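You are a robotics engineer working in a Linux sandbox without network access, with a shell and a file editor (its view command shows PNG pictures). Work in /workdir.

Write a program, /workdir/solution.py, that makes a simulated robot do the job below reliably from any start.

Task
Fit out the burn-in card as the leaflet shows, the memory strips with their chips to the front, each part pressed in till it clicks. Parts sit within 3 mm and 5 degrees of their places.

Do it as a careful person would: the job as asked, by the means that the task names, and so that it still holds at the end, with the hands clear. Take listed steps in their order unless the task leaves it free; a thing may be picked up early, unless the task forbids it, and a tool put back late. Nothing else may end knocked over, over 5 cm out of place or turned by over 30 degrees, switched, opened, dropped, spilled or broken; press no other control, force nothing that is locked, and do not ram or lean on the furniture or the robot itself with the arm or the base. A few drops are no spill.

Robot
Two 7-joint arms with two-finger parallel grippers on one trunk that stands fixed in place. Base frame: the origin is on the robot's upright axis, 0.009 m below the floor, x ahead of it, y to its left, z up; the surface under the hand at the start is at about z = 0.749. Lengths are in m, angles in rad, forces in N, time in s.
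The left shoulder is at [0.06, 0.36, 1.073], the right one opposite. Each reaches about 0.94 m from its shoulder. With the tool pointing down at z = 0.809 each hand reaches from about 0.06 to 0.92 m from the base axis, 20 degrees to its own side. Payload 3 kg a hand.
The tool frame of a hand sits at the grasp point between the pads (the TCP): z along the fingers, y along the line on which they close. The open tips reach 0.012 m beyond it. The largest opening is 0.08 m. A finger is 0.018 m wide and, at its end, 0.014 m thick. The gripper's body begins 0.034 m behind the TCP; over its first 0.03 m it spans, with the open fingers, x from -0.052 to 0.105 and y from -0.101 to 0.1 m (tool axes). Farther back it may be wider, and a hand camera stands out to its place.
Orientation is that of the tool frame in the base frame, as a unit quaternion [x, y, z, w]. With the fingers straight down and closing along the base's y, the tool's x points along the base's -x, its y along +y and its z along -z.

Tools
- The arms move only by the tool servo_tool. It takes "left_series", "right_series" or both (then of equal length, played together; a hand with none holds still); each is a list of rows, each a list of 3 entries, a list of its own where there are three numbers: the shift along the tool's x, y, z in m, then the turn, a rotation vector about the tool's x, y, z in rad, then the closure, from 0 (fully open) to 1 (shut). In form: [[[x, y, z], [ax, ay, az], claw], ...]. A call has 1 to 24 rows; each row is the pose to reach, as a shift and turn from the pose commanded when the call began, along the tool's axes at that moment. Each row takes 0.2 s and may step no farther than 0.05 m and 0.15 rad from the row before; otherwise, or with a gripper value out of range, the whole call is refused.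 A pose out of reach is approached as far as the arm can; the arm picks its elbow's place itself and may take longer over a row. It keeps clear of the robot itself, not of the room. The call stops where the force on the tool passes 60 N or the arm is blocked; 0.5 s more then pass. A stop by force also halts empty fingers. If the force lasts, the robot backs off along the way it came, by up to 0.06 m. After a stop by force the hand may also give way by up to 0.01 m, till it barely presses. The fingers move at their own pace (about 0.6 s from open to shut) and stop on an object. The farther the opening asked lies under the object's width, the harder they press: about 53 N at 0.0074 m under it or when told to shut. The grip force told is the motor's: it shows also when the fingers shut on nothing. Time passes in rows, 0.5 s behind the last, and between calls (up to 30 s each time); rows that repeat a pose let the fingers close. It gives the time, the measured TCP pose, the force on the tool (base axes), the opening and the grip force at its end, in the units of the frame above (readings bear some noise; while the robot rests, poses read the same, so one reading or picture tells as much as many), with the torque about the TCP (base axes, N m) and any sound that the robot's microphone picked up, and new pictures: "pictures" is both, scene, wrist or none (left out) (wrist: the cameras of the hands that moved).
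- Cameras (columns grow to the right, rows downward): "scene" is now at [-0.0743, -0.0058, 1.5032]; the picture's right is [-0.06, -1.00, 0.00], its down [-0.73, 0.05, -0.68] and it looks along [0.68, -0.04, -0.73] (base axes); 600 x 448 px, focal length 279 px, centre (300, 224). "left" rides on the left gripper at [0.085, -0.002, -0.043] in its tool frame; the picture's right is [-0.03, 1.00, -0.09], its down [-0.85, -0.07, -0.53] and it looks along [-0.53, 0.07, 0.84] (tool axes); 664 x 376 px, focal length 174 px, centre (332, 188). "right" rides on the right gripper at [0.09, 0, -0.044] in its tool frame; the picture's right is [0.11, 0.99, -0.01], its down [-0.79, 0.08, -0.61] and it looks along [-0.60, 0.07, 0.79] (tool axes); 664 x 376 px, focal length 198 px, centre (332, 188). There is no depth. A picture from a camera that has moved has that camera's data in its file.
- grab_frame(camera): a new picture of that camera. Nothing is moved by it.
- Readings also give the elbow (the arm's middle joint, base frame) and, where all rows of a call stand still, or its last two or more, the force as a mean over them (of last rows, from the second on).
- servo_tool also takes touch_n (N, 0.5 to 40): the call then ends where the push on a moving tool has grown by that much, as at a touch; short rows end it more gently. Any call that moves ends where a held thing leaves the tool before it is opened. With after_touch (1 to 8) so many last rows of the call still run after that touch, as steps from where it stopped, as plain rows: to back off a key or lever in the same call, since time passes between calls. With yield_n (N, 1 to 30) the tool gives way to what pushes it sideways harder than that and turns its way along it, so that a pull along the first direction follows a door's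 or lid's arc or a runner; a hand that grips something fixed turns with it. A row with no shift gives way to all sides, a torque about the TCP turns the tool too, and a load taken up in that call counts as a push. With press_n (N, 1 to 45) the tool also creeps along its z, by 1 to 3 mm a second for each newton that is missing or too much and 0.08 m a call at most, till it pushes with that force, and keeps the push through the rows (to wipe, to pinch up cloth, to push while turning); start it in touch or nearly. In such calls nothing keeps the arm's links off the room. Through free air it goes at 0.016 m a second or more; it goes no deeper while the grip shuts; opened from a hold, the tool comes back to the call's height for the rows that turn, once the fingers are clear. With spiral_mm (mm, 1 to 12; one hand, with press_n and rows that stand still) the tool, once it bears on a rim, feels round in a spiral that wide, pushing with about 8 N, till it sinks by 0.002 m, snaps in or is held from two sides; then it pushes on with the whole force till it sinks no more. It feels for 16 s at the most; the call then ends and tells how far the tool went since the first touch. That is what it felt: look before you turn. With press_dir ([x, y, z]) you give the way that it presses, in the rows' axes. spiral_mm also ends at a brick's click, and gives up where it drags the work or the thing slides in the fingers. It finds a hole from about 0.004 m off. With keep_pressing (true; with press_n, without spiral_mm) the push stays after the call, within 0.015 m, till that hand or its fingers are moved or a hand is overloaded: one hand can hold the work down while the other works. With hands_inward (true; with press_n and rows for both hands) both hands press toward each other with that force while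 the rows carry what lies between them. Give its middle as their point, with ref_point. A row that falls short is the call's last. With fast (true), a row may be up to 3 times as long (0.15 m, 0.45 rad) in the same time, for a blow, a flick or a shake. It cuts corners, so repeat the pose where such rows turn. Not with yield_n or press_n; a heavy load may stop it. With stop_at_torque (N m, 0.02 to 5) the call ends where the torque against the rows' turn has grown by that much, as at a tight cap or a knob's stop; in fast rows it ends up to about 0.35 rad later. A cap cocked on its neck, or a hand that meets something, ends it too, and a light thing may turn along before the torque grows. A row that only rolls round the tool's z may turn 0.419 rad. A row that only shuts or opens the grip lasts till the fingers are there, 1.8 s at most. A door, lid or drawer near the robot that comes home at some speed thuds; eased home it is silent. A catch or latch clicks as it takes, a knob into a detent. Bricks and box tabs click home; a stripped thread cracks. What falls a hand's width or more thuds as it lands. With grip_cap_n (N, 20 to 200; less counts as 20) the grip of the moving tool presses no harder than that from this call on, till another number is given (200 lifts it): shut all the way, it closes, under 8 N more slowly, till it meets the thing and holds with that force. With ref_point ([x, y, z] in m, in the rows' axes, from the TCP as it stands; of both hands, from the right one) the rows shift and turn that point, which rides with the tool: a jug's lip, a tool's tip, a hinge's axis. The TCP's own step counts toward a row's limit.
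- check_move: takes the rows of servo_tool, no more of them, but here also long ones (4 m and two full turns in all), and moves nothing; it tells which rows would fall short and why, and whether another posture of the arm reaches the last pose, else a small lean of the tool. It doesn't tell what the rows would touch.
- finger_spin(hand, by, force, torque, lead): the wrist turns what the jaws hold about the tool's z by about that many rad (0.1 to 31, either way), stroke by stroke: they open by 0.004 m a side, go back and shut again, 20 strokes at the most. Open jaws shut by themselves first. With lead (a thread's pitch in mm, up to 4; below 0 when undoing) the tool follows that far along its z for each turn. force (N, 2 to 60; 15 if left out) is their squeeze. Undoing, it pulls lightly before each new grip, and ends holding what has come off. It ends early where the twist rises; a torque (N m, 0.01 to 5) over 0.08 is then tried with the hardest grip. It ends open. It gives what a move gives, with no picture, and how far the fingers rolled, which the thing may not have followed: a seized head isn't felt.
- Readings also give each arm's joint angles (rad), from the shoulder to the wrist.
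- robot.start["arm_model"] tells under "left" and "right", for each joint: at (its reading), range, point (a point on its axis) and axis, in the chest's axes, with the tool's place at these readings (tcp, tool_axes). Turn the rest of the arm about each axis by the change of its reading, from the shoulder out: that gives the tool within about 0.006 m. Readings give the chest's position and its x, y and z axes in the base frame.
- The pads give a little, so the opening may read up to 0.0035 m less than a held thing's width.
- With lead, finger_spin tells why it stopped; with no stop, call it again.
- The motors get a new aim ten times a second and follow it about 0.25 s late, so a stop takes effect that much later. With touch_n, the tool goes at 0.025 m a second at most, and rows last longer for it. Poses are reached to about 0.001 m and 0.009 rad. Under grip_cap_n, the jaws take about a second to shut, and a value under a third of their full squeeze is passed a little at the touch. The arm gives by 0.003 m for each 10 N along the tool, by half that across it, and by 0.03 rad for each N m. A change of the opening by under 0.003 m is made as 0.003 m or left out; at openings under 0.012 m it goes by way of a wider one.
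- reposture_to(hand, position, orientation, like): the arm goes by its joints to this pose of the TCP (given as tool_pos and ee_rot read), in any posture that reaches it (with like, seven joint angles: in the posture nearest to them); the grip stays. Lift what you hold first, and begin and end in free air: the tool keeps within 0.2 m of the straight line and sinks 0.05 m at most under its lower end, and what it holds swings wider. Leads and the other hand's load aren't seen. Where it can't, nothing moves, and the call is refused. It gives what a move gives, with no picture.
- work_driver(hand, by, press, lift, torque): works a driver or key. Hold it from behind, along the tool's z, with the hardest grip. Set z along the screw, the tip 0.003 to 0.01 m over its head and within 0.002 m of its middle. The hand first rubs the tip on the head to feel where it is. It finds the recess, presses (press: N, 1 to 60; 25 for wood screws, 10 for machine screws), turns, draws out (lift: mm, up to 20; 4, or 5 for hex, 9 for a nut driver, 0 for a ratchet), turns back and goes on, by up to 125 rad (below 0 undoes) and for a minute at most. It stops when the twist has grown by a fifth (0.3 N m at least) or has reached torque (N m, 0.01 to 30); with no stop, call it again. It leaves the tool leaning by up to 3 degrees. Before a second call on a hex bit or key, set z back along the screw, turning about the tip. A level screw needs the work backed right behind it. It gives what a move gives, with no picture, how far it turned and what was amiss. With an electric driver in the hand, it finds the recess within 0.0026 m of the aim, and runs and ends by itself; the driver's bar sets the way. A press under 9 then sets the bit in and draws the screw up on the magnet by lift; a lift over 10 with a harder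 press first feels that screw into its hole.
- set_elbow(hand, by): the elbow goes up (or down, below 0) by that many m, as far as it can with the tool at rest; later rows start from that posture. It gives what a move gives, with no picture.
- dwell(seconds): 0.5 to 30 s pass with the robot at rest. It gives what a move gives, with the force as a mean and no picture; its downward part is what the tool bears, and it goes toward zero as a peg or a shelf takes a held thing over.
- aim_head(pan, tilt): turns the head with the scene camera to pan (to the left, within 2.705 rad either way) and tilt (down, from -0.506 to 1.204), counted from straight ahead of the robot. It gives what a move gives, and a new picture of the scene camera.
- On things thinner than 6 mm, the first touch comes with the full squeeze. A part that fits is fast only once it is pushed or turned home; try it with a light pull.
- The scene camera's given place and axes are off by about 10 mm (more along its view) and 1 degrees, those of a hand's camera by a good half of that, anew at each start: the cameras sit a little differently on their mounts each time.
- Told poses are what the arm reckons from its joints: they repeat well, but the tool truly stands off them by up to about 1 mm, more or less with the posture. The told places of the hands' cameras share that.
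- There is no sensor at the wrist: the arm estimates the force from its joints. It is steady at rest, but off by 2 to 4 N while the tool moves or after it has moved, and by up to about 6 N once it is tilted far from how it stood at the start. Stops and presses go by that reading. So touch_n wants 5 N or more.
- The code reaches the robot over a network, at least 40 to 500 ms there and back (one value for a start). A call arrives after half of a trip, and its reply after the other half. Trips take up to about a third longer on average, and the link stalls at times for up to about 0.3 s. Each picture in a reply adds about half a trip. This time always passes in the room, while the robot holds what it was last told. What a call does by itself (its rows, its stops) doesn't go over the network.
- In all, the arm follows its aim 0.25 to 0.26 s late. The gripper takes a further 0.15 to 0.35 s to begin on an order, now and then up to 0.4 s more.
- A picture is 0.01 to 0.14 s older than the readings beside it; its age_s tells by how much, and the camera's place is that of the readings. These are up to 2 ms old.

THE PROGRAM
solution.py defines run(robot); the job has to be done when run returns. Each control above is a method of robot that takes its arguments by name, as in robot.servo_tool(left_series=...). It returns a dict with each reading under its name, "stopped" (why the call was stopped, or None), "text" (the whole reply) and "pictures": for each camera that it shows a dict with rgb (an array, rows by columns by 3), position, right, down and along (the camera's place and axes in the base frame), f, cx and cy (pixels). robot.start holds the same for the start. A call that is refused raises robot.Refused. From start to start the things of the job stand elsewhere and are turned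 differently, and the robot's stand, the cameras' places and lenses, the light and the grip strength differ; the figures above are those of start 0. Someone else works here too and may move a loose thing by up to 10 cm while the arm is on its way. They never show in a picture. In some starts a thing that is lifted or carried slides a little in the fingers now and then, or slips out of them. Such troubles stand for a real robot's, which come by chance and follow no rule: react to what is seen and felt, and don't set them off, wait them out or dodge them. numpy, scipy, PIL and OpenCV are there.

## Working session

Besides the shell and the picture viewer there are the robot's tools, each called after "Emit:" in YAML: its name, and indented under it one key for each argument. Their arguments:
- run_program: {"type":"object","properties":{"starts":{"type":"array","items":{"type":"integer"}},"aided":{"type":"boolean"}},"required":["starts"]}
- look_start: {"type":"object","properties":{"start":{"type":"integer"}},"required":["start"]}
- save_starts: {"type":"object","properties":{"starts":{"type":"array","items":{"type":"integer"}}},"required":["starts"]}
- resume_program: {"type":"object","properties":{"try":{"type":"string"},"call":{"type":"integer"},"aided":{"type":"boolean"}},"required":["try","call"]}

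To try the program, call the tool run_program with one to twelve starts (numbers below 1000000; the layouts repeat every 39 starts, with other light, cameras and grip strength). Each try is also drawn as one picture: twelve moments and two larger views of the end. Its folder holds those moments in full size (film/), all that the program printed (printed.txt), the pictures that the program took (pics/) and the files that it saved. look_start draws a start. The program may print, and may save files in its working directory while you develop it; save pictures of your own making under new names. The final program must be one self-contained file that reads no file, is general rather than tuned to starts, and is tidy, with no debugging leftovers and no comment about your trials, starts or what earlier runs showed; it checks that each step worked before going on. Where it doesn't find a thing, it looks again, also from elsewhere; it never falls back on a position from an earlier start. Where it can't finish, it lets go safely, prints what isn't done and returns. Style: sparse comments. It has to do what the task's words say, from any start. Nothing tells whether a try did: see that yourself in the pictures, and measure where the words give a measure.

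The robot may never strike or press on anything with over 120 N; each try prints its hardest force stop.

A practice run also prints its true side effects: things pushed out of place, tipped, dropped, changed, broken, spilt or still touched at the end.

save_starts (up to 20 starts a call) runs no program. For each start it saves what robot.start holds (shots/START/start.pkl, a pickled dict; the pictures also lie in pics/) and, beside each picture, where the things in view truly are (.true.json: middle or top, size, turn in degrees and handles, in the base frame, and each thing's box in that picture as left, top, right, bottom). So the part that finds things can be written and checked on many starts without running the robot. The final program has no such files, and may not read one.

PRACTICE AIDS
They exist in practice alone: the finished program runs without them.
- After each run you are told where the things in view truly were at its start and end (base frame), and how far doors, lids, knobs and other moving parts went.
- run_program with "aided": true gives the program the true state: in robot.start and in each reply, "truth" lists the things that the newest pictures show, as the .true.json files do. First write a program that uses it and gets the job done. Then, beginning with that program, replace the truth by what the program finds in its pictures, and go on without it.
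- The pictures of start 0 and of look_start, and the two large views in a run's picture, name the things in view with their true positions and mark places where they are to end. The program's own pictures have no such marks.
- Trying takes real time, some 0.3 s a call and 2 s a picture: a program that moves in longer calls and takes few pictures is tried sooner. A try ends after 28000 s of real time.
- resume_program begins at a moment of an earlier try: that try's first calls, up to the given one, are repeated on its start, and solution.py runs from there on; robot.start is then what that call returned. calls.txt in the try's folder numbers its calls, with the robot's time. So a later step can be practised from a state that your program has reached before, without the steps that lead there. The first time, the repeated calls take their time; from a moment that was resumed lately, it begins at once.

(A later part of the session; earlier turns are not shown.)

```bash
cd /workdir && cat src/45_bench.py src/20_models.py
```

```text
# ---------------------------------------------------------------- the bench

class Bench:
    """What is known of the card, the stands for the parts and everything else on the bench."""

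    def __init__(self):
        self.card, self.table, self.scale, self.stands = frame([650, 0, 755]), 755 - BOARD, 1., {}
        self.fitted, self.pairs, self.cloud = [], [], np.zeros((0, 3))
        self.chart()

    def shape(self, kind):
        return shape_of(kind, self.scale)

    def seats(self, kind, mouth):
        """The poses in which a part may sit in its socket."""
        corners = self.shape(kind).corners
        foot = corners[corners[:, 2] < corners[:, 2].min() + .1].mean(0)
        seat = self.card @ frame((mouth - PLUNGE[kind] * Z) * self.scale - foot)
        return seat @ BOTH_WAYS[:1 if kind == 'strip' else 2]

    def card_solids(self):
        solids = [(material, points * self.scale) for material, points in card_solids()]
        return solids + [solid for kind, T in self.fitted for solid in placed(self.shape(kind).solids, T)]

    def known(self, strips=()):
        things = [*self.stands.items(), *(('strip', T) for T in strips)]
        return placed(self.card_solids(), self.card) + [solid for kind, T in things for solid in placed(self.shape(kind).solids, T)]

    def is_on_mat(self, shape, T):
        return apply(T, shape.corners)[:, 2].min() < self.table + 2.5

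    def is_on_card(self, T):
        return (abs((inv(self.card) @ T)[:2, 3]) < [110, 90]).all() and T[2, 3] > self.card[2, 3]

    def would_slide(self, shape, T):
        """Tells whether the part can be dragged without taking a stand along."""
        return self.is_on_mat(shape, T) or self.is_on_card(T) or (shape.is_long and abs(T[2, 1]) > .96)

    def is_fitted(self, T):
        return any((abs((inv(self.card @ seat) @ T)[:3, 3]) < np.array(BODY[kind]) / 2 + [0, 4 * (kind == 'strip'), 0]).all()
                   for kind, seat in self.fitted)

    def is_racked(self, T):
        slots = np.outer(RACK_SLOTS, Y) + RACKED * Z
        return 'rack' in self.stands and norm(apply(self.stands['rack'], slots * self.scale) - T[:3, 3], axis=1).min() < 5

    def see(self, shots):
        """Takes in stereo pairs of shots."""
        points = np.vstack([stereo(a, b) for a, b in zip(shots[::2], shots[1::2])])
        points = np.vstack([self.cloud, points[points[:, 2] > self.table + 3]])
        _, distinct = np.unique((points / 1.4).astype(int) @ [2 ** 24, 2 ** 12, 1], return_index=True)
        self.cloud = without_strays(carve(points[distinct], shots), self.table)
        self.chart()

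    def beside(self, solids, margin):
        """The cloud without the points over or under the solids."""
        return self.cloud[Relief(*AREA).add_solids(solids).grown(margin).depth(self.cloud) < -500]

    def chart(self, modelled=(), margin=5, others=()):
        """Draws the height maps, in which the others stand in for the cloud at the modelled solids."""
        self.exact = Relief(*AREA, self.table).add_solids([points for _, points in self.known()] + list(others))
        cloud = self.beside([apply(self.card, self.card_solids()[0][1]), *modelled], margin)
        self.seen = Relief(*AREA).add_points(cloud[self.exact.grown(4).depth(cloud) < 0])
        heights = np.maximum(self.seen.heights, np.where(self.exact.heights > self.table + .1, self.exact.heights, -1e3))
        self.near, self.wide = Relief(*AREA, heights).grown(3), Relief(*AREA, np.maximum(heights, self.table)).grown(12)

    def crowding(self, poses, gap):
        """A cost for how near the hand comes to things in each pose; endless where it would hit them."""
        costs = []
        for chunk in np.split(poses, range(200, len(poses), 200)):
            fingers, body = (apply(chunk, points) for points in hand_points(round(gap)))
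            hits = (self.exact.depth(fingers).max(1) > .5) | (self.near.depth(body).max(1) > 0)
            hits |= body[..., 2].min(1) < self.table + 3
            closeness = np.clip(self.wide.depth(body).max(1), 0, 12)
            k = np.flatnonzero(~hits & (closeness > 8))
            hits[k] = self.near.depth(apply(chunk[k], hand_points(0, 6)[1])).max(1) > 0
            cost = np.clip(self.near.depth(fingers), 0, 6).sum(1) / 120 + np.clip(self.seen.depth(fingers), 0, 8).sum(1) / 25
            costs += list(np.where(hits, np.inf, cost + closeness / 8))
        return np.array(costs)

    def tightness(self, poses, gap):
        """A cost for poses in which the fingertips only just miss a known solid."""
        beside = Relief(*AREA, cv2.dilate(self.exact.heights, None))
        return np.clip(beside.depth(apply(poses, fingertips(gap))).max(1, initial=0) - .5, 0, 4)

    def ways_out(self, shape, T):
        """The best shifts, each with its cost, by which the part at T might slide into the open."""
        ground, body = Relief(*AREA, np.maximum(self.exact.heights, self.seen.heights)), skin([apply(T, shape.corners)], 3)
        pulls = turn(np.outer(heading(T[:3, 0]) + np.arange(0, 360, 15), Z)) @ X * min(np.ptp(shape.corners), 55)
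        track = body + np.linspace(0, 1, 12)[:, None, None, None] * pulls[:, None]
        snags = np.clip(ground.depth(track) - np.maximum(ground.depth(body), 0) - .5, 0, 3).mean((0, 2))
        costs = 30 * snags + np.clip(ground.grown(20).depth(track[-1]) - 20, 0, 4).mean(1)
        return [(costs[k], pulls[k]) for k in np.argsort(costs)[:10]]

    def lumps(self):
        """The middles of unknown things that are about as large as the heat sink."""
        tops = Relief(*AREA).add_points(self.cloud[self.exact.grown(3).depth(self.cloud) < -7]).grown(3).heights
        for window in ndimage.find_objects(ndimage.label(tops > 0)[0]):
            low, high = np.array([(k.start, k.stop) for k in window]).T * AREA[2] + AREA[0]
            if 24 < min(high - low) and max(high - low) < 60 and 20 < tops[window].max() - self.table < 80:
                yield np.r_[(low + high) / 2, max(tops[window].max() - 26, self.table + 5)]

    def in_sight(self, place, eyes):
        rays = place + 12 * Z + unit(eyes - place)[:, None] * np.arange(45, 200, 4)[:, None]
        return (self.near.depth(rays) > 0).sum(1) < 2


@lru_cache
def shape_of(kind, scale):
    return Shape(MODELS[kind], scale, {'holder': 3, 'strip': 2}.get(kind, 1.2))


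def placed(solids, T):
    return [(material, apply(T, points)) for material, points in solids]


# ---------------------------------------------------------------- ways to hold a part

AREA = (200, -750), (1200, 750), 1.5
SLACK = 7


def skin(solids, spacing):
    points, random = [], np.random.default_rng(0)
    for corners in solids:
        for a, b, c in corners[ConvexHull(corners).simplices]:
            points += list(random.dirichlet([.5] * 3, int(2 * norm(np.cross(b - a, c - a)) / spacing ** 2)) @ [a, b, c])
    _, distinct = np.unique(np.round(np.array(points) / spacing), axis=0, return_index=True)
    return np.vstack([*solids, np.array(points)[distinct]])


@lru_cache
def hand_points(gap, spacing=15):
    """Samples of the fingers and, that far apart, of the rest of the hand."""
    solids = hand_solids(gap)
    return skin(solids[-4:], 3.5), skin(solids[:-4], spacing)


def fingertips(gap):
    return np.array([(x, side * (gap / 2 + y), z) for x in range(-9, 10, 3) for y in np.linspace(-2, 14, 6)
                     for side in (-1, 1) for z in (12, 7, 2)])


@lru_cache
def hand_relief(gap):
    """The room that a hand takes up while it comes along its z and closes to the gap."""
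    area, solids = ((-200, -200), (200, 200), .5), hand_solids(gap)
    relief = Relief(*area).add_solids(solids[-4:] + hand_solids(gap + SLACK)[-4:]).grown(1.2)
    relief.heights = np.maximum(relief.heights, Relief(*area).add_solids(solids[:-4]).grown(2.5).heights)
    return relief


def hold_costs(grips, half):
    """Costs of tool poses in a part's frame: for a weak hold, and for pressing the part in like that."""
    weak, awkward = [], []
    for grip in grips:
        across = np.eye(3)[abs(grip[:3, 1]).argmax()]
        face = face_points(tuple(half * (1 - across)))
        x, _, z = ((face - grip[:3, 3]) @ grip[:3, :3]).T
        contact = face[(abs(x) < 8.4) & (z > -9.5) & (z < 11.6)]
        share = min(len(contact) / np.prod(np.minimum(4 * half * (1 - across) + 1, 34)), 1)
        middle, extent = (contact.mean(0), norm(contact.std(0)) + .1) if len(contact) else (half, .1)
        weak.append(.6 * (1 / share - 1) + norm(middle) / 40 if share > .15 else np.inf)
        awkward.append(6 * norm(middle[:2]) / half[0] + 4 / extent + 8 * (1 + grip[2, 2]) if grip[2, 2] < -.74 else np.inf)
    return np.array(weak), np.array(awkward)


@lru_cache
def face_points(half):
    return np.array(list(itertools.product(*[np.linspace(-h, h, int(4 * h) + 1) for h in half])))


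@lru_cache
def grips_of(kind, scale):
    """For each way of closing on the part: the width, tool poses in the part's frame, and their two costs."""
    half, groups = np.array(BODY[kind]) * scale / 2, []
    sides = (0, 10, 20, 32, 45) if kind == 'strip' else (0, 4, 8, 10, 12)
    offsets = itertools.product(sorted({*sides, *np.negative(sides)}), [0], np.array([-7, -4, -2.5, -1.7, -.8, .8, 2, 4, 6.5]) - 12)
    offsets = frame(list(offsets))
    for axis in (Y, Z) if kind == 'strip' else (X, Y):
        width, start = 2 * half @ axis, Y if axis[2] else -Z
        turns = [turn(axis * k) @ np.c_[np.cross(way * axis, start), way * axis, start]
                 for k in range(0, 360, 10) for way in (1, -1)]
        grips = (frame(R=np.array(turns))[:, None] @ offsets).reshape(-1, 4, 4)
        closed = Relief((-200, -200), (200, 200), .5).add_solids(hand_solids(width + 2.6))
        grips = grips[[closed.depth(apply(T, shape_of(kind, scale).edge)).max() < -2 for T in inv(grips)]]
        weak, awkward = hold_costs(grips, half)
        groups.append((width, *(each[weak < np.inf] for each in (grips, weak, awkward))))
    return groups


def rough_grips(shape, T):
    """For each direction of closing, the width of the part at T and tool poses that hold it anyhow."""
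    long = shape.is_long
    corners = (shape.corners * [not long, 1, 1]) @ T[:3, :3].T
    middles = apply(T, np.outer(range(-60, 61, 6) if long else [0], X))
    offsets = itertools.product([0] if long else range(-10, 11, 2), [0], (-2, -5, -8, -11.2, -10.5 - corners[:, 2].max() / 2))
    offsets = frame([offset for offset in offsets if long or offset[2] < -7])
    for azimuth in heading(T[:3, 0]) + np.arange(0, 360, 180 if long else 6):
        turns = np.array([tool(azimuth, tilt) for tilt in (-24, -12, 0, 12, 21, 30, 45)])
        span = corners @ turns[0, :, 1]
        poses = frame(middles[:, None] + turns[0, :, 1] * (span.min() + span.max()) / 2, turns)
        yield np.ptp(span), (poses[:, :, None] @ offsets).reshape(-1, 4, 4)


def righting_grips(shape, T):
    """Widths and tool poses with which the closing fingers stand the leaning strip at T upright."""
    up = T[:3, 2] * np.sign(T[2, 2])
    turns = np.array([tool(heading(T[:3, 0]) + way, tilt) for way in (0, 180) for tilt in (0, 15, 30)])
    for bite in (10, 14) if .4 < up[2] < .98 else ():
        tops = apply(T, np.outer(range(-48, 49, 12), X)) + up * shape.corners[:, 2].max()
        poses = frame(tops[:, None] - bite / 2 * up * [1, 1, 2], turns) @ frame(-12 * Z)
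        yield bite * norm(up[:2]) + 3, poses.reshape(-1, 4, 4)


def touches(shape, T):
    """Tool poses in which the closed fingertips rest on the part at T, and how far off its middle they do."""
    top = Relief(*AREA).add_solids([apply(T, shape.corners)]).grown(1.5)
    half = int(shape.corners[:, 0].max())
    spots = list(itertools.product(range(-half, half + 1, half // 3), range(-15, 16, 3), [0]))
    turns = np.array([tool(azimuth) for azimuth in range(0, 360, 45)])
    poses = frame(T[:3, 3], turn(Z * heading(T[:3, 0]))) @ frame(np.array(spots)[:, None], turns).reshape(-1, 4, 4)
    tips = apply(poses, fingertips(0))
    depths = top.depth(tips) - 1.5
    bearing = (depths > depths.max(1, keepdims=True) - 1) & (depths > -50)
    k = np.flatnonzero(bearing.sum(1) > 4)
    middles = (tips[k] * bearing[k, :, None]).sum(1) / bearing[k].sum(1)[:, None]
    off = norm((middles - T[:3, 3])[:, :2], axis=1) / half + norm((middles - poses[k, :3, 3])[:, :2], axis=1) / 12
    return shifted(poses[k], np.outer(depths[k].max(1), Z)), off


def facing(a, b, side):
    """The part's axes such that a hand along its a comes from above on that side, and one along its b from the other."""
    up, across = -unit(a + b), unit(b - a) * side
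    return np.stack([np.cross(across, up), across, up], -2)


def best_takers(grips, width, takers, room=0):
    """For each grip, the cheapest of the takers (cost, width, grip) for which it leaves room, and the cost."""
    costs, choices = np.full(len(grips), np.inf), np.zeros(len(grips), int)
    points = np.vstack([*hand_points(round(width)), hand_points(round(width + SLACK))[0]])
    tips = np.array([(x, y * (width / 2 + 1), z) for x in (-8, 8) for y in (-1, 1) for z in (-9, 2, 11)])
    for index, (cost, other_width, other) in enumerate(takers):
        apart = np.degrees(np.arccos(np.clip(grips[:, :3, 2] @ other[:3, 2], -1, 1)))
        total = cost + ((apart - 85) / 35) ** 2
        k = np.flatnonzero((apart > 45) & (total < costs - .1))
        for some in (tips, points[::12], points):
            k = k[hand_relief(other_width).depth(apply(inv(other) @ grips[k], some)).max(1) < -room]
        costs[k], choices[k] = total[k], index
    return costs, choices


# ---------------------------------------------------------------- the things, at their nominal size

COLOURS = {'mat': (110, 138, 165), 'base': (130, 130, 135), 'board': (36, 100, 56), 'slot': (40, 40, 40), 'hole': (85, 85, 85),
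           'white': (200, 200, 200), 'jack': (175, 60, 50), 'orange': (220, 120, 48), 'brown': (175, 100, 52),
           'yellow': (225, 190, 48), 'red': (208, 52, 56), 'brass': (210, 170, 65), 'navy': (30, 55, 120),
           'dark': (52, 52, 54), 'green': (36, 100, 56), 'steel': (150, 150, 150), 'alloy': (135, 150, 165),
           'grey': (145, 148, 158)}
METALS = {'steel', 'alloy', 'brass'}
COMMON = {'green', 'dark', 'white', 'board', 'slot'}
FAINT = {'base', 'board', 'hole'}
BY_HUE = {'slot', 'brown', 'orange', 'yellow', 'red', 'brass', 'green'}
CHIPS, RACK_SLOTS = np.arange(-3.5, 4) * 15.12, np.arange(-1.5, 2) * 24

# A part's z points away from its socket; its origin is the middle of its body.
MODELS = {
    'strip': [('green', box(0, .7, -15, 15, 132.8, 1.2)), ('white', box(31, 1.3, -2.3, 10.2, 40.5, .2))]
             + [('dark', box(x, -.55, -4.1, 10, 10.4, 1.3)) for x in CHIPS],
    'relay': [('orange', box(0, 0, -11.4, 11.4, 22.8, 16.2, 1.3)), ('dark', box(0, 0, -17.4, -11, 18, 12))],
    'fuse': [('yellow', box(0, 0, -6.1, 3.3, 17.6, 4, .4)), ('yellow', box(0, 0, 3.3, 6.1, 18.6, 4.9, .4))]
            + [('steel', box(x, 0, -12.8, -5.5, 5.3, .8)) for x in (-4.6, 4.6)],
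    'flash': [('brown', box(0, 0, -6.9, 6.8, 31, 26.9, 1.4)), ('navy', box(0, 0, -8.8, -6.9, 34, 27.8)),
              ('dark', box(0, 0, -15, -8.8, 26, 18)), ('dark', box(0, 0, 6, 7.05, 19.1, 14.1))]
             + [('steel', box(x, 0, 6, 7.4, 3.7, 18)) for x in (-11.25, 11.25)],
    'sink': [('alloy', box(0, 0, -11, -7, 28, 28))] + [('alloy', box(0, 4.35 * k, -7, 11, 28, 2)) for k in range(-3, 4)],
    'link': [('red', box(0, 0, -8.9, 8.9, 28.9, 9, 2.1))] + [('brass', rod(x, 0, -18.4, -8.4, 1.75)) for x in (-9.5, 9.5)],
    'holder': [('grey', box(0, 0, 0, 5, 198.3, 105.1)), ('grey', box(-79.4, 26.6, 5, 10, 19.4, 25.4))]
              + [('grey', box(x, 26.6, 5, 10, 25.3, 33.4)) for x in (20.6, 75.4)]
              + [('grey', box(x, -31, 5, 15, 10, 29.7)) for x in (-75, -25)]
              + [('grey', box(x, -31, 5, 12, 7.4, 21.5)) for x in (30, 75)],
    'rack': [('dark', box(0, 0, 0, 4.8, 154.4, 99.5))] + [('dark', box(0, y, 4.8, 15.4, 144, 10.2)) for y in RACK_SLOTS],
}

# The leaflet's steps: part, and the middle of each socket's mouth in the card's frame (z from its board).
STEPS = [('strip', [(-22, y, 8.1) for y in (70, 45, 20, -5)]),
         ('relay', [(83, 60, 7.3)]),
         ('fuse', [(83, 22, 7.8), (83, -5, 7.8)]),
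         ('flash', [(-76, -52, 7.3), (-26, -52, 7.3)]),
         ('sink', [(24, -52, 5.9)]),
         ('link', [(77, -36, 9.5), (77, -64, 9.5)])]
# Heights over the mat of the card's board and of the middle of a strip in its rack.
BOARD, RACKED = 13.8, 20.8
# How far each part goes into its socket, and the size of the body by which it is held.
PLUNGE = {'strip': 6.8, 'relay': 6, 'fuse': 6.5, 'flash': 6.2, 'sink': 3.9, 'link': 9.5}
BODY = {'strip': (132.8, 2.4, 30), 'relay': (22.8, 16.2, 22.8), 'fuse': (18.2, 4.4, 12.1),
        'flash': (31, 26.9, 13.7), 'sink': (28, 28, 22), 'link': (28.9, 9, 17.8)}


def card_solids():
    solids = [('base', box(0, 0, -BOARD, -1.6, 208, 169)), ('board', box(0, 0, -1.6, 0, 206, 166))]
    sockets = {'strip': ('slot', 139.8, 8.3, None), 'relay': ('white', 25, 19, (19, 13)),
               'fuse': ('white', 21.4, 8.2, None), 'flash': ('white', 33, 25, (27, 19)), 'sink': ('slot', 34.6, 34.6, None)}
    latch = box(0, 0, 0, 21.8, 4.3, 7.3)
    for kind, mouths in STEPS:
        for x, y, z in mouths:
            if kind == 'link':
                solids += [('jack', rod(x + side * 9.5, y, 0, z, 6.1)) for side in (-1, 1)]
                continue
            material, width, depth, hole = sockets[kind]
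            solids.append((material, box(x, y, 0, z, width, depth)))
            if hole:
                solids.append(('hole', box(x, y, z, z + .01, *hole)))
            if kind == 'strip':
                solids += [('white', apply(frame([x + side * 70, y, -1.6], turn(Y * side * 10.6)), latch))
                           for side in (-1, 1)]
    return solids


def hand_solids(gap):
    """The hand in its tool frame; the last four solids are the fingers."""
    solids = [np.vstack([box(0, 0, -35, -34, 36, 196), box(0, 0, -100, -50, 62, 204)]),
              box(-38, 0, -100, -45.5, 28, 34), rod(0, 0, -220, -100, 56),
              apply(frame([87, 0, -43], turn(-Y * 34)), box(0, 0, -28, 0, 27, 32)),
              np.vstack([box(30, 0, -95, -78, 1, 24), box(85, 0, -72, -58, 1, 24)])]
    for side in (-1, 1):
        root = box(0, side * (gap / 2 + 8.5), -10, -9, 18, 12)
        solids += [box(0, side * (gap / 2 + 7), -9.5, 12, 18, 14),
                   np.vstack([root, box(0, side * (gap / 2 + 20), -36, -30, 21, 14)])]
    return solids
```

```bash
cd /workdir && cat src/50_arm.py dev/wrap.py dev/sim.py dev/lib.py dev/ed.py
```

```text
# ---------------------------------------------------------------- the arms

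class Arm:
    def __init__(self, job, name, side):
        self.job, self.name, self.side = job, name, side
        self.shoulder = np.array([60, 360 * side, 1073])
        self.camera, self.offset = Camera(), np.zeros(3)
        self.aim, self.jaws = self.pose, 80
        self.load = self.grip = None

    def read(self, what):
        return np.array(self.job.reply[f'{self.name}_{what}'])

    @property
    def other(self):
        return next(arm for arm in self.job.arms if arm is not self)

    @property
    def home(self):
        """Where the hand waits: aside, or low over the mat while it holds something."""
        return frame(self.job.station + 110 * Z if self.load else [490, 500 * self.side, 960], tool(180, 20))

    @property
    def pose(self):
        return frame(self.read('tool_pos') * 1000 + self.offset, Rotation.from_quat(self.read('ee_rot')).as_matrix())

    @property
    def gap(self):
        return float(self.read('opening')) * 1000

    @property
    def is_empty(self):
        return self.gap < (.35 if self.read('grasp_force') > 8 else 1.5)

    @property
    def elbow_swing(self):
        return abs(np.degrees(self.read('joint angles')[2]))

    @property
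    def carried(self):
        return [apply(inv(self.grip), self.load.corners)] if self.load else []

    def posture(self, T):
        """With the elbow up: the wrist's distance from the shoulder, its bend and twist, and the forearm's roll."""
        z = T[..., :3, 2]
        back = T[..., :3, 3] - 207 * z - self.shoulder
        out = unit(back * [1, 1, 0])
        for _ in range(4):
            wrist = back - 88 * out
            stretch, ahead = norm(wrist, axis=-1, keepdims=True), unit(wrist * [1, 1, 0])
            dip = np.arccos(np.minimum((stretch ** 2 + 47624) / (786 * stretch), 1)) + .21 - np.arcsin(unit(wrist)[..., 2:])
            forearm = ahead * np.cos(dip) - Z * np.sin(dip)
            hinge = unit(np.cross(forearm, z) + .06 * np.cross(Z, ahead))
            out = unit(np.cross(z, hinge))
        twist = wrap(45 - self.side * angle(out, -T[..., :3, 0], z))
        return stretch[..., 0], angle(forearm, z, hinge), twist, angle(np.cross(Z, ahead), hinge, forearm)

    def strain(self, T):
        """0 for an easy pose, over 1 for one that is likely out of reach."""
        stretch, bend, twist, roll = self.posture(T)
        x, y, _ = np.moveaxis(T[..., :3, 3] - 207 * T[..., :3, 2], -1, 0)
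        return np.max([0 * bend, (stretch - 670) / 42, (360 - stretch) / 90, (abs(twist) - 120) / 36, (45 - bend) / 33,
                       (abs(roll) - 100) / 35, (330 - x) / 70, (-self.side * y - 130) / 100], 0)

    def coordinates(self, T):
        """Place, lean and azimuth of a tool pose, the azimuth counted the way that the wrist winds."""
        lean, like, twist = swing(-Z, T[:3, 2]), T, self.posture(T)[2]
        if norm(difference(T, self.aim)[3:]) < 10:
            like, twist = self.aim, np.degrees(self.read('joint angles')[6]) + 45
        rough = heading(like[:3, 3] - 200 * like[:3, 2] - self.shoulder) + 180 + self.side * (twist - 45)
        return np.r_[T[:3, 3], lean, rough + wrap(heading(turn(-lean) @ T[:3, 0]) - rough)]

    def line(self, start, goal, step=40):
        a = self.coordinates(start)
        d = self.coordinates(goal) - a
        count = int(max(norm(d[:3]) / step, (norm(d[3:6]) + abs(d[6])) / 7.5)) + 1
        return [frame(c[:3], turn(c[3:6]) @ tool(c[6])) for c in a + np.outer(np.arange(1, count + 1) / count, d)]

    def route(self, goal):
        """Up, across at a height that clears everything, and down."""
        fingers, body = hand_points(round(self.gap))
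        points = np.vstack([fingers[::5], body] + ([skin(self.carried, 8)] if self.load else []))
        level = min(self.aim[2, 3], goal[2, 3])
        while True:
            start, end = (shifted(T, max(level - T[2, 3], 0) * Z) for T in (self.aim, goal))
            depth = self.job.bench.wide.depth(apply(np.array(self.line(start, end, 15)), points)).max() + 8
            if depth < 0 or level > 1080:
                return self.line(self.aim, start) + self.line(start, end) + [end] + self.line(end, goal, 25) + [goal]
            level += depth + 3

    def rows(self, poses):
        rows, v = [], np.zeros(3)
        for D in inv(self.aim) @ np.array(poses):
            short = turn_of(D[:3, :3])
            v = min(short, short - 360 * unit(short), key=lambda w: norm(w - v))
            rows.append([(D[:3, 3] / 1000).tolist(), np.radians(v).tolist(), float(1 - self.jaws / 80)])
        return {f'{self.name}_series': rows}

    def reaches(self, goal):
        path = self.line(self.aim, goal)
        path = path[::-1][::len(path) // 6 + 1][::-1]
        text = self.job.robot.check_move(**self.rows(path + [goal]))['text']
        if 'other arm' in text and (self.other.load or self.other.park()):
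            return bool(self.other.load) or self.reaches(goal)
        if 'short by' in text: log('check', len(path) + 1, np.round(self.posture(goal)), text[:130])  #D
        if 'short by' in text and ('another posture' in text or '(row 1:' in text) and self.park():
            return self.reaches(goal)
        return 'short by' not in text

    def play(self, poses, **options):
        """Follows the poses; tells whether the move ended early."""
        for k in range(0, len(poses), 24):
            chunk = poses[k:k + 24]
            reply = self.job.note(self.job.robot.servo_tool(**self.rows(chunk), **options))
            early = bool(reply['stopped']) or 'out of reach' in reply['text']
            if early and not ('touch_n' in options and 'as much as' in str(reply['stopped'])): log('!', self.name, chunk[-1][:3, 3].round(), str(reply['stopped'])[:200], [l[:200] for l in reply['text'].split('\n') if 'out of reach' in l])  #D
            self.aim = self.pose if early else chunk[-1]
            if self.load and 'left the tool' in str(reply['stopped']):
                self.set_jaws(self.jaws)
            if early:
                return True
        return False

    def go(self, goal, step=40):
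        if self.play(self.line(self.aim, goal, step) + [goal]) and not self.is_at(goal):
            raise Trouble('the arm was held up')

    def is_at(self, goal):
        return norm(difference(self.pose, goal)) < 3

    def travel(self, goal, together=False):
        if not together:
            self.other.park()
        for attempt in range(4):
            if attempt == 2:
                self.park()
            self.play(self.route(goal))
            if self.is_at(goal):
                return
            self.aim = self.pose
        raise Trouble('the arm was held up')

    def park(self):
        """Gets out of the way and brings the elbow back up; tells whether that took a move."""
        if self.is_at(self.home):
            return False
        if self.load:
            self.other.park()
        if self.play(self.route(self.home)):
            self.play(self.route(self.home))
        if self.elbow_swing > 30 or not self.is_at(self.home):
            with contextlib.suppress(self.job.robot.Refused):
                log('  reposture', self.name, self.read('joint angles'))  #D
                self.job.note(self.job.robot.reposture_to(
                    hand=self.name, position=((self.home[:3, 3] - self.offset) / 1000).tolist(),
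                    orientation=Rotation.from_matrix(self.home[:3, :3]).as_quat().tolist(),
                    like=[-.3, .1, 0, 2.3, 0, 1.15, -.2]))
                log('   ->', self.read('joint angles'))  #D
                self.aim = self.pose
        return self.is_at(self.home)

    def visit(self, goal):
        """Goes to a viewpoint if that is in reach; tells whether it got about there."""
        if self.reaches(goal):
            self.other.park()
            self.play(self.route(goal))
        return norm(difference(self.pose, goal)) < 5

    def approach(self, goal):
        """Viewpoints on the way in to the other hand."""
        aside = (goal[..., :3, :3] @ EYE) * X
        return [shifted(goal, x * unit(aside) - .5 * aside + [0, 75 * self.side, 5]) for x in (-60, 60)] + [goal @ frame(-45 * Z)]

    def feel(self, way, step, force=7):
        """Shifts the tool till it meets something; gives the way that is left."""
        goal, rest = shifted(self.aim, way), self.read('ft_force')
        for _ in range(4):
            if not self.play(self.line(self.aim, goal, step), touch_n=force):
                return 0.
            left = (goal - self.pose)[:3, 3] @ unit(way)
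            if norm(difference(self.pose, shifted(goal, -left * unit(way)))) < 2:
                self.aim = shifted(goal, -left * unit(way))
            if (rest - self.read('ft_force')) @ unit(way) > force / 2:
                break
        return left

    def set_jaws(self, gap, **options):
        self.jaws = gap
        self.play([self.aim] * 2, **options)

    def close_on(self, shape, T, width, leeway=4):
        """Grips the part at T; a strip is held hard only by its faces."""
        self.set_jaws(0, grip_cap_n=20 if self.job.kind == 'strip' and width > 3 else 200)
        log('  closed', round(width, 1), round(self.gap, 1), self.read('grasp_force'), self.read('ft_force'))  #D
        if self.is_empty or not width - leeway < self.gap < width + 2:
            self.let_go(width + SLACK)
            raise Trouble('the fingers missed it')
        self.load, self.grip = shape, centred(inv(T) @ self.pose)
        if width < 3 and self.gap < .6 * width:  # only the strip's board is between the pads
            self.grip = shifted(self.grip, .7 * Y)

    def wiggle_up(self):
        sway = np.outer(np.resize((.7, .7, -.7, -.7), 16), self.aim[:3, 1])
        self.play([*shifted(self.aim, sway + np.outer(.75 * np.arange(1, 17), Z)), shifted(self.aim, 16 * Z)])

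    def let_go(self, gap=None):
        self.load = None
        self.set_jaws(gap or min(self.gap + SLACK - .5, 80))
        self.go(self.aim @ frame(-40 * Z), 10)

    def shoot(self, base=np.eye(4)):
        picture = self.job.robot.grab_frame(camera=self.name)['pictures'][self.name]
        shot, solids = Shot(picture, self.camera, base @ frame(self.offset)), hand_solids(self.gap)
        return shot.without([apply(base @ self.pose, points) for points in solids[:1] + solids[-4:] + self.carried])

    def shoot_other(self):
        """A shot of what the other hand holds, in that hand's frame."""
        shot, gap = self.shoot(inv(self.other.pose)), self.other.gap
        return shot.without([solid for solid in hand_solids(gap)[-4:] if shot.eye[1] * np.sign(solid[0, 1]) > gap / 2])

    def shoot_pair(self, baseline):
        first = self.shoot()
        self.play(self.aim @ frame(np.outer((.5, 1, 1), Y * baseline)))
        second = self.shoot()
        return [first, second] if norm(second.eye - first.eye) > .7 * baseline else []

    def views(self, place, distance, wanted, baseline=0):
        """Brings the camera to free viewpoints of the place, one for each wanted direction; None is any new one."""
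        bench, random = self.job.bench, self.job.random
        choices = itertools.product(np.arange(0, 360, 20) + random.uniform(0, 20), (-15, 0, 15, 30, 45), (-22, 0, 14, 26), (1, 1.3))
        choices = np.array(list(choices))
        poses = np.array([viewpoint(place, azimuth, tilt, distance * far, down) for azimuth, tilt, down, far in choices])
        eyes = apply(poses, EYE[None])[:, 0]
        sights, strain = unit(eyes - place), np.maximum(self.strain(poses), self.strain(poses @ frame(Y * baseline)))
        costs = strain / 3 + abs(choices[:, 1]) / 250 + abs(choices[:, 2]) / 130 + choices[:, 3] + abs(self.posture(poses)[2]) / 900
        points = np.vstack([each[::3] for each in hand_points(80)])
        points = np.vstack([points, points + Y * baseline])
        k = np.flatnonzero((strain < .9) & (sights[:, 2] > .62) & bench.in_sight(place, eyes) & (poses[:, 2, 3] > bench.table + 55))
        k, done = k[bench.wide.depth(apply(poses[k], points)).max(1) < -8], []
        while len(k) and len(done) < len(wanted):
            if wanted[len(done)] is None:
                gain = np.min([np.minimum(norm(sights[k] - sight, axis=1) - .4 * n, .6) for n, sight in enumerate(done)], 0)
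            else:
                gain = -np.maximum(norm(sights[k] - unit(wanted[len(done)]), axis=1), .15)
            best = k[np.argmax(2 * gain - costs[k])]
            k = k[k != best]
            if self.visit(poses[best]):
                if self.jaws < 80 and not self.load:
                    self.set_jaws(80)
                done.append(sights[best])
                yield

    def look(self, place, distance, count):
        if self.elbow_swing > 60:
            self.park()
        baseline = distance / 5.8
        wanted = [Z, None, None][:count]
        return [shot for _ in self.views(place, distance, wanted, baseline) for shot in self.shoot_pair(baseline)]


EYE = np.array([87., 0, -43])


def viewpoint(target, azimuth, tilt, distance, down=0):
    """The tool pose from which the hand's camera has the target that many degrees below its middle."""
    R, slant = tool(azimuth, tilt), np.radians(34 + down)
    return frame(target - R @ (EYE + distance * np.array([-np.sin(slant), 0, np.cos(slant)])), R)


def centred(grip, axis=None):
    """The grip as it is once the fingers have squared and centred the part, along the axis if one is given."""
    axis = np.sign(grip[:3, 1]) * (abs(grip[:3, 1]) > .97 if axis is None else axis)
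    return nudged(grip, np.r_[-axis * (grip[:3, 3] @ axis), swing(grip[:3, 1], axis)])


import pickle, time, traceback, copy
np.set_printoptions(suppress=True, precision=2, linewidth=200)
SKIP = ()
DROP = {}
DROPS = []
DICE = np.random.default_rng()
KEPT, LOG, JOB, FAILS = [], [], [], []
NAMES = {'flash': 'flash carrier', 'sink': 'heat sink', 'relay': 'orange relay', 'fuse': 'blade fuse', 'link': 'bias link', 'strip': 'memory strip'}
def log(*a):
    import re, resource
    m = resource.getrusage(0).ru_maxrss // 1000
    if m > MEM[0] + 20: MEM[0] = m; LOG.append(f'  mem {m}')
    LOG.append(re.sub(r'(?<=\S) +', ' ', ' '.join(str(x) for x in a)).replace('[ ', '[').replace(' ]', ']'))
def keep(tag, shots, *a):
    KEPT.append((tag, [dict({k: copy.deepcopy(v) for k, v in s.__dict__.items() if k not in ('rgb', 'open', 'bare', 'camera')}, camera=dict(s.camera.__dict__), n=NUM[id(s.rgb)], open=cv2.imencode('.png', s.open)[1]) for s in shots], copy.deepcopy(a), len(LOG)))
NUM, Q, MEM = {}, [], [0]
def off(job, T):
    if 'truth' not in job.robot.start: return ''
    c = apply(T, (job.shape.corners.min(0) + job.shape.corners.max(0)) / 2)
    ts = [t for t in job.robot.truth if t['name'] == NAMES[job.kind]]
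    if not ts: return 'off ?'
    t = min(ts, key=lambda t: norm(np.array(t['centre']) * 1000 - c)); m = 180 if job.kind == 'strip' else 90
    return f"off {(np.array(t['centre']) * 1000 - c).round(1)} yaw {(t['yaw'] - heading(T[:3, 0]) + m) % (2 * m) - m:.0f} tilt {t['tilt']}/{np.degrees(np.arccos(np.clip(T[2, 2], -1, 1))):.0f}"
class Spy:
    def __init__(s, r): s.r, s.truth, s.n, s.calls = r, [], 0, 0
    def __getattr__(s, k):
        f = getattr(s.r, k)
        if k in ('start', 'Refused'): return f
        def g(**kw):
            hit = None
            if k == 'servo_tool' and DROP and len(kw) == 1:
                (key, rows), = kw.items(); arm = JOB[0].arms[key[0] == 'l']; job = JOB[0]
                steps = norm(np.diff([[0, 0, 0]] + [row[0] for row in rows], axis=0), axis=1)
                if arm.load and not arm.other.load and steps.sum() > .08:
                    hit = next((i for i in range(len(rows) - 1) if DICE.random() < DROP.get(job.kind, DROP.get('', 0)) * steps[i] * (not DROP.get('over') or job.bench.exact.depth(apply(arm.aim, np.array(rows[i + 1][0]) * 1000) * [1, 1, 0]) > job.bench.table + 2) * (DROPS.count(job.mouth) < DROP.get('most', 9))), None)
            if hit is not None:
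                DROPS.append(job.mouth)
                loose = float(1 - min(arm.gap + 12, 80) / 80)
                f(**{key: [[a, b, c if i < hit - 1 else loose] for i, (a, b, c) in enumerate(rows[:hit + 2])]})
                r = dict(f(**{key: [[[0, 0, 0], [0, 0, 0], 1.]] * 2}), stopped='dropped')
            else: r = f(**kw)
            s.calls += 1
            if 'left_elbow' in r: Q.append((s.calls, len(LOG), r['time_s'], *[np.r_[r[n + '_joint angles'], r[n + '_elbow'], r[n + '_tool_pos'], r[n + '_ee_rot'], r[n + '_opening'], r[n + '_ft_force'], r[n + '_grasp_force']] for n in ('right', 'left')]))
            if r.get('truth'): s.truth = r['truth']
            if k == 'grab_frame': NUM[id(r['pictures'][kw['camera']]['rgb'])] = s.n; s.n += 1
            return r
        return g
_run, _Job = run, Job
def Job(robot):
    JOB.append(_Job(robot)); return JOB[-1]
def run(robot):
    t0, spy = time.process_time(), Spy(robot)
    try: _run(spy)
    except Exception: log('CRASH', traceback.format_exc()[-900:])
    open('log.txt', 'w').write('\n'.join(LOG) + '\n')
    pickle.dump(Q, open('q.pkl', 'wb'))
    pickle.dump((JOB[0].bench.scale, KEPT), open('kept.pkl', 'wb'))
    print('fitted', len(JOB[0].bench.fitted), 'calls', spy.calls, 'pics', spy.n, 'mem', MEM[0], 'cpu', round(time.process_time() - t0), [l[8:50] if l[0] == 'T' else l[-200:] for l in LOG if l.startswith(('TROUBLE', 'CRASH'))][:8])
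from lib import *
import lib
lib.log=log=lambda *a: print(*a)
lib.keep=lambda *a: None
lib.off=lambda *a: ''
class R:
    start={f'{n}_{k}':v for n in('left','right') for k,v in dict(tool_pos=[.4,0,1.],ee_rot=[0,1,0,0],opening=.08).items()}
def job_from(run, n=0):
    scale,K=kept(run,['survey'])
    j=Job(R()); b=j.bench; b.scale=scale
    j.survey_shots,b.cloud,b.card,b.stands,b.fitted=K[n]; b.table=b.card[2,3]-BOARD*scale; b.stands=b.stands if isinstance(b.stands,dict) else {'holder':b.stands}; b.chart()
    return j
def upto(j,n):
    so=[(k,m) for k,ms in STEPS for m in ms]; b=j.bench
    b.fitted=[(k,inv(b.card)@b.seats(k,m)[0]) for k,m in so[:n]]; b.chart(); j.kind,j.mouth=so[n]
def job_at(run, line):
    from stray2 import unpack
    r=glob.glob(f'/workdir/runs/{run}')[0]
    scale,K=pickle.load(open(r+'/kept.pkl','rb'))
    files = sorted((f for f in glob.glob(r + '/pics/*.png') if not os.path.basename(f).startswith('000_')), key=lambda f: int(os.path.basename(f).split('_')[0]))
    un=lambda shots: unpack([dict(e,file=files[e['n']]) for e in shots])
    K=[k for k in K if k[3]<line]
    j=Job(R()); b=j.bench; b.scale=scale
    sv=[k for k in K if k[0]=='survey'][-1]
    b.cloud,b.card,b.stands,b.fitted=sv[2]; b.table=b.card[2,3]-BOARD*scale
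    tr=[k for k in K if k[0]=='track']
    L=open(r+'/log.txt').read().split('\n')[:line]
    upto(j,sum(l.startswith('  fitted') for l in L))
    lk=[k for k in K if k[0]=='look'][-1]; S=un(lk[1]); b.see(S); j.kind=lk[2][0]
    T,share=locate(S,j.shape,lk[2][1],b.table,Shape(b.known(),spacing=4))
    return j,S,T
def replay(run, line):
    from stray2 import unpack
    r=glob.glob(f'/workdir/runs/{run}')[0]
    scale,K=pickle.load(open(r+'/kept.pkl','rb'))
    files = sorted((f for f in glob.glob(r + '/pics/*.png') if not os.path.basename(f).startswith('000_')), key=lambda f: int(os.path.basename(f).split('_')[0]))
    un=lambda shots: unpack([dict(e,file=files[e['n']]) for e in shots])
    K=[k for k in K if k[3]<line]
    j=Job(R()); b=j.bench; b.scale=scale
    sv=[k for k in K if k[0]=='survey'][-1]
    b.cloud,b.card,b.stands,b.fitted=sv[2]; b.table=b.card[2,3]-BOARD*scale
    L=open(r+'/log.txt').read().split('\n')[:line]
    upto(j,sum(l.startswith('  fitted') for l in L))
    j.survey_shots=un(sv[1]); j.looks=[]
    for k in K:
        if k[0]=='look' and k[3]>=sv[3]:
            S=un(k[1]); b.see(S); j.looks+=S; j.place=k[2][1]
    return j
def blame(j,lo,hi):
    b=j.bench; inside=lambda p:((p>lo)&(p<hi)).all(1); pts=b.cloud[inside(b.cloud)]
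    print('blockers',len(pts),*( [pts.min(0).round(),pts.max(0).round()] if len(pts) else []))
    S=j.survey_shots+j.looks; out=[]
    for k,(a,c) in enumerate(zip(S[::2],S[1::2])):
        p=stereo(a,c); p=p[inside(p)]
        if len(p)>5:
            im=a.rgb.copy(); u,v=np.clip(a.project(p),0,[663,375]).astype(int).T; im[v,u]=(255,0,255); out.append((len(p),k,im))
    out.sort(key=lambda o:-o[0]); print([o[:2] for o in out],len(j.survey_shots)//2)
    return [o[2] for o in out]
import sys, glob, pickle, time, os
os.environ['OMP_NUM_THREADS'] = os.environ['OPENBLAS_NUM_THREADS'] = '1'
sys.path.insert(0, '/workdir')
from mont import grid, up, wr
for _f in sorted(glob.glob('/workdir/src/*.py')): exec(compile(open(_f).read(), _f, 'exec'))
np.set_printoptions(suppress=True, precision=2, linewidth=200)
def load(run):
    if isinstance(run, int): run = [r for r in sorted(glob.glob(f'/workdir/runs/*_start{run}')) if os.path.exists(r + '/data.pkl')][-1]
    d = pickle.load(open(run + '/data.pkl', 'rb'))
    files = sorted((f for f in glob.glob(run + '/pics/*.png') if not os.path.basename(f).startswith('000_')), key=lambda f: int(os.path.basename(f).split('_')[0]))
    cams = {k: Camera() for k in ('left', 'right')}
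    for k in cams: cams[k].error = d['err'][k]
    if os.path.exists(run + '/cal.pkl'):
        d['cal'] = pickle.load(open(run + '/cal.pkl', 'rb'))
        for k in cams: cams[k].error, cams[k].gain = d['cal'][k][2:]
        d['card'], d['scale'] = d['cal']['right'][0], (d['cal']['right'][1] + d['cal']['left'][1]) / 2
    d['table'] = d['card'][2, 3] - BOARD * d['scale']
    shots = []
    for f, l in zip(files, d['log']):
        s = Shot(dict(l['pic'], rgb=cv2.imread(f)[..., ::-1].copy()), cams[l['arm']], np.eye(4))
        h=hand_solids(l['gap']); s.cover([apply(l['hand'],q) for q in h[:1]+h[-4:]])
        s.tag, s.arm, s.truth, s.q = l['tag'], l['arm'], l.get('truth'), l.get('q')
        shots.append(s)
    d['shots'], d['cams'], d['run'] = shots, cams, run
    front=apply(d['card'],np.array([(x,y,-BOARD) for x in range(-200,201,20) for y in range(-220,-99,20)]))
    for k in cams:
        cams[k].mat=np.median(np.vstack([sample(s.rgb,s.project(front)[None])[0][s.sees(front)] for s in shots if s.arm==k and s.tag=='cal']),0)
    return d
def overlay(shot, shape, T, s=4, pad=8, gamma=.7, colour=(255, 0, 255), more=()):
    u = shot.project(apply(T, shape.corners))
    a = np.maximum(u.min(0).astype(int) - pad, 0); b = u.max(0).astype(int) + pad
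    crop = shot.rgb[a[1]:b[1], a[0]:b[0]]
    if not crop.size: return np.zeros((8, 8, 3), np.uint8)
    im = up((255 * (crop / 255.) ** gamma).astype(np.uint8), s)
    for sh, TT, col in [(shape, T, colour)] + list(more):
        if col is None: continue
        k = sh.visible_edges(apply(inv(TT), shot.eye))
        for q in (shot.project(apply(TT, sh.edge[k])) - a + .5) * s - .5: cv2.circle(im, (int(q[0] * 8), int(q[1] * 8)), 7, col, -1, cv2.LINE_AA, 3)
    return im
ALL = (0, 1, 2, 3, 6, 9, 10, 12, 14, 15, 17, 18, 50)
KIND = {'flash carrier': 'flash', 'heat sink': 'sink', 'orange relay': 'relay', 'blade fuse': 'fuse', 'bias link': 'link', 'memory strip': 'strip', 'memory strip holder': 'rack', 'plug holder': 'holder'}
def groups(d):
    g = {}
    for s in d['shots']:
        if isinstance(s.tag, tuple): g.setdefault(s.tag[1], []).append(s)
    return sorted([(KIND[v[0].tag[0]], np.array(v[0].tag[2]) * 1000, v) for v in g.values()], key=lambda e: e[0])
def crop(s, p, half, z):
    u = s.project(np.array(p, float))
    return up(cv2.getRectSubPix(s.rgb, (2 * half, 2 * half), (round(u[0]) + .5, round(u[1]) + .5)), z)
cv2.setNumThreads(1)
def pmap(f, xs):
    from multiprocessing import Pool
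    return Pool(2).map(f, xs, 1)
def kept(run, tags=None):
    if isinstance(run, int): run = [r for r in sorted(glob.glob(f'/workdir/runs/*_start{run}')) if os.path.exists(r + '/kept.pkl')][-1]
    scale, K = pickle.load(open(run + '/kept.pkl', 'rb'))
    files = sorted((f for f in glob.glob(run + '/pics/*.png') if not os.path.basename(f).startswith('000_')), key=lambda f: int(os.path.basename(f).split('_')[0]))
    out = []
    for tag, shots, a, line in K:
        if tags and tag not in tags: continue
        S = []
        for e in shots:
            s = Shot.__new__(Shot); s.__dict__.update(e); s.camera = Camera(); s.camera.__dict__.update(e['camera'])
            s.rgb = cv2.imread(files[e['n']])[..., ::-1].copy(); s.open = cv2.imdecode(e['open'], 0); S.append(s)
        out.append((S, *a))
    return scale, out
def sub(f, a, b):
    import glob
    f = glob.glob(f'/workdir/src/{f}*')[0]
    s = open(f).read(); assert s.count(a) == 1, (f, s.count(a), a); open(f, 'w').write(s.replace(a, b))
def between(f, a, b, new):
    import glob
    f = glob.glob(f'/workdir/src/{f}*')[0]
    s = open(f).read(); assert s.count(a) == 1, (f, s.count(a), a)
    i = s.index(a); k = s.index(b, i + 1) if b else len(s)
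    open(f, 'w').write(s[:i] + new + s[k:])
```

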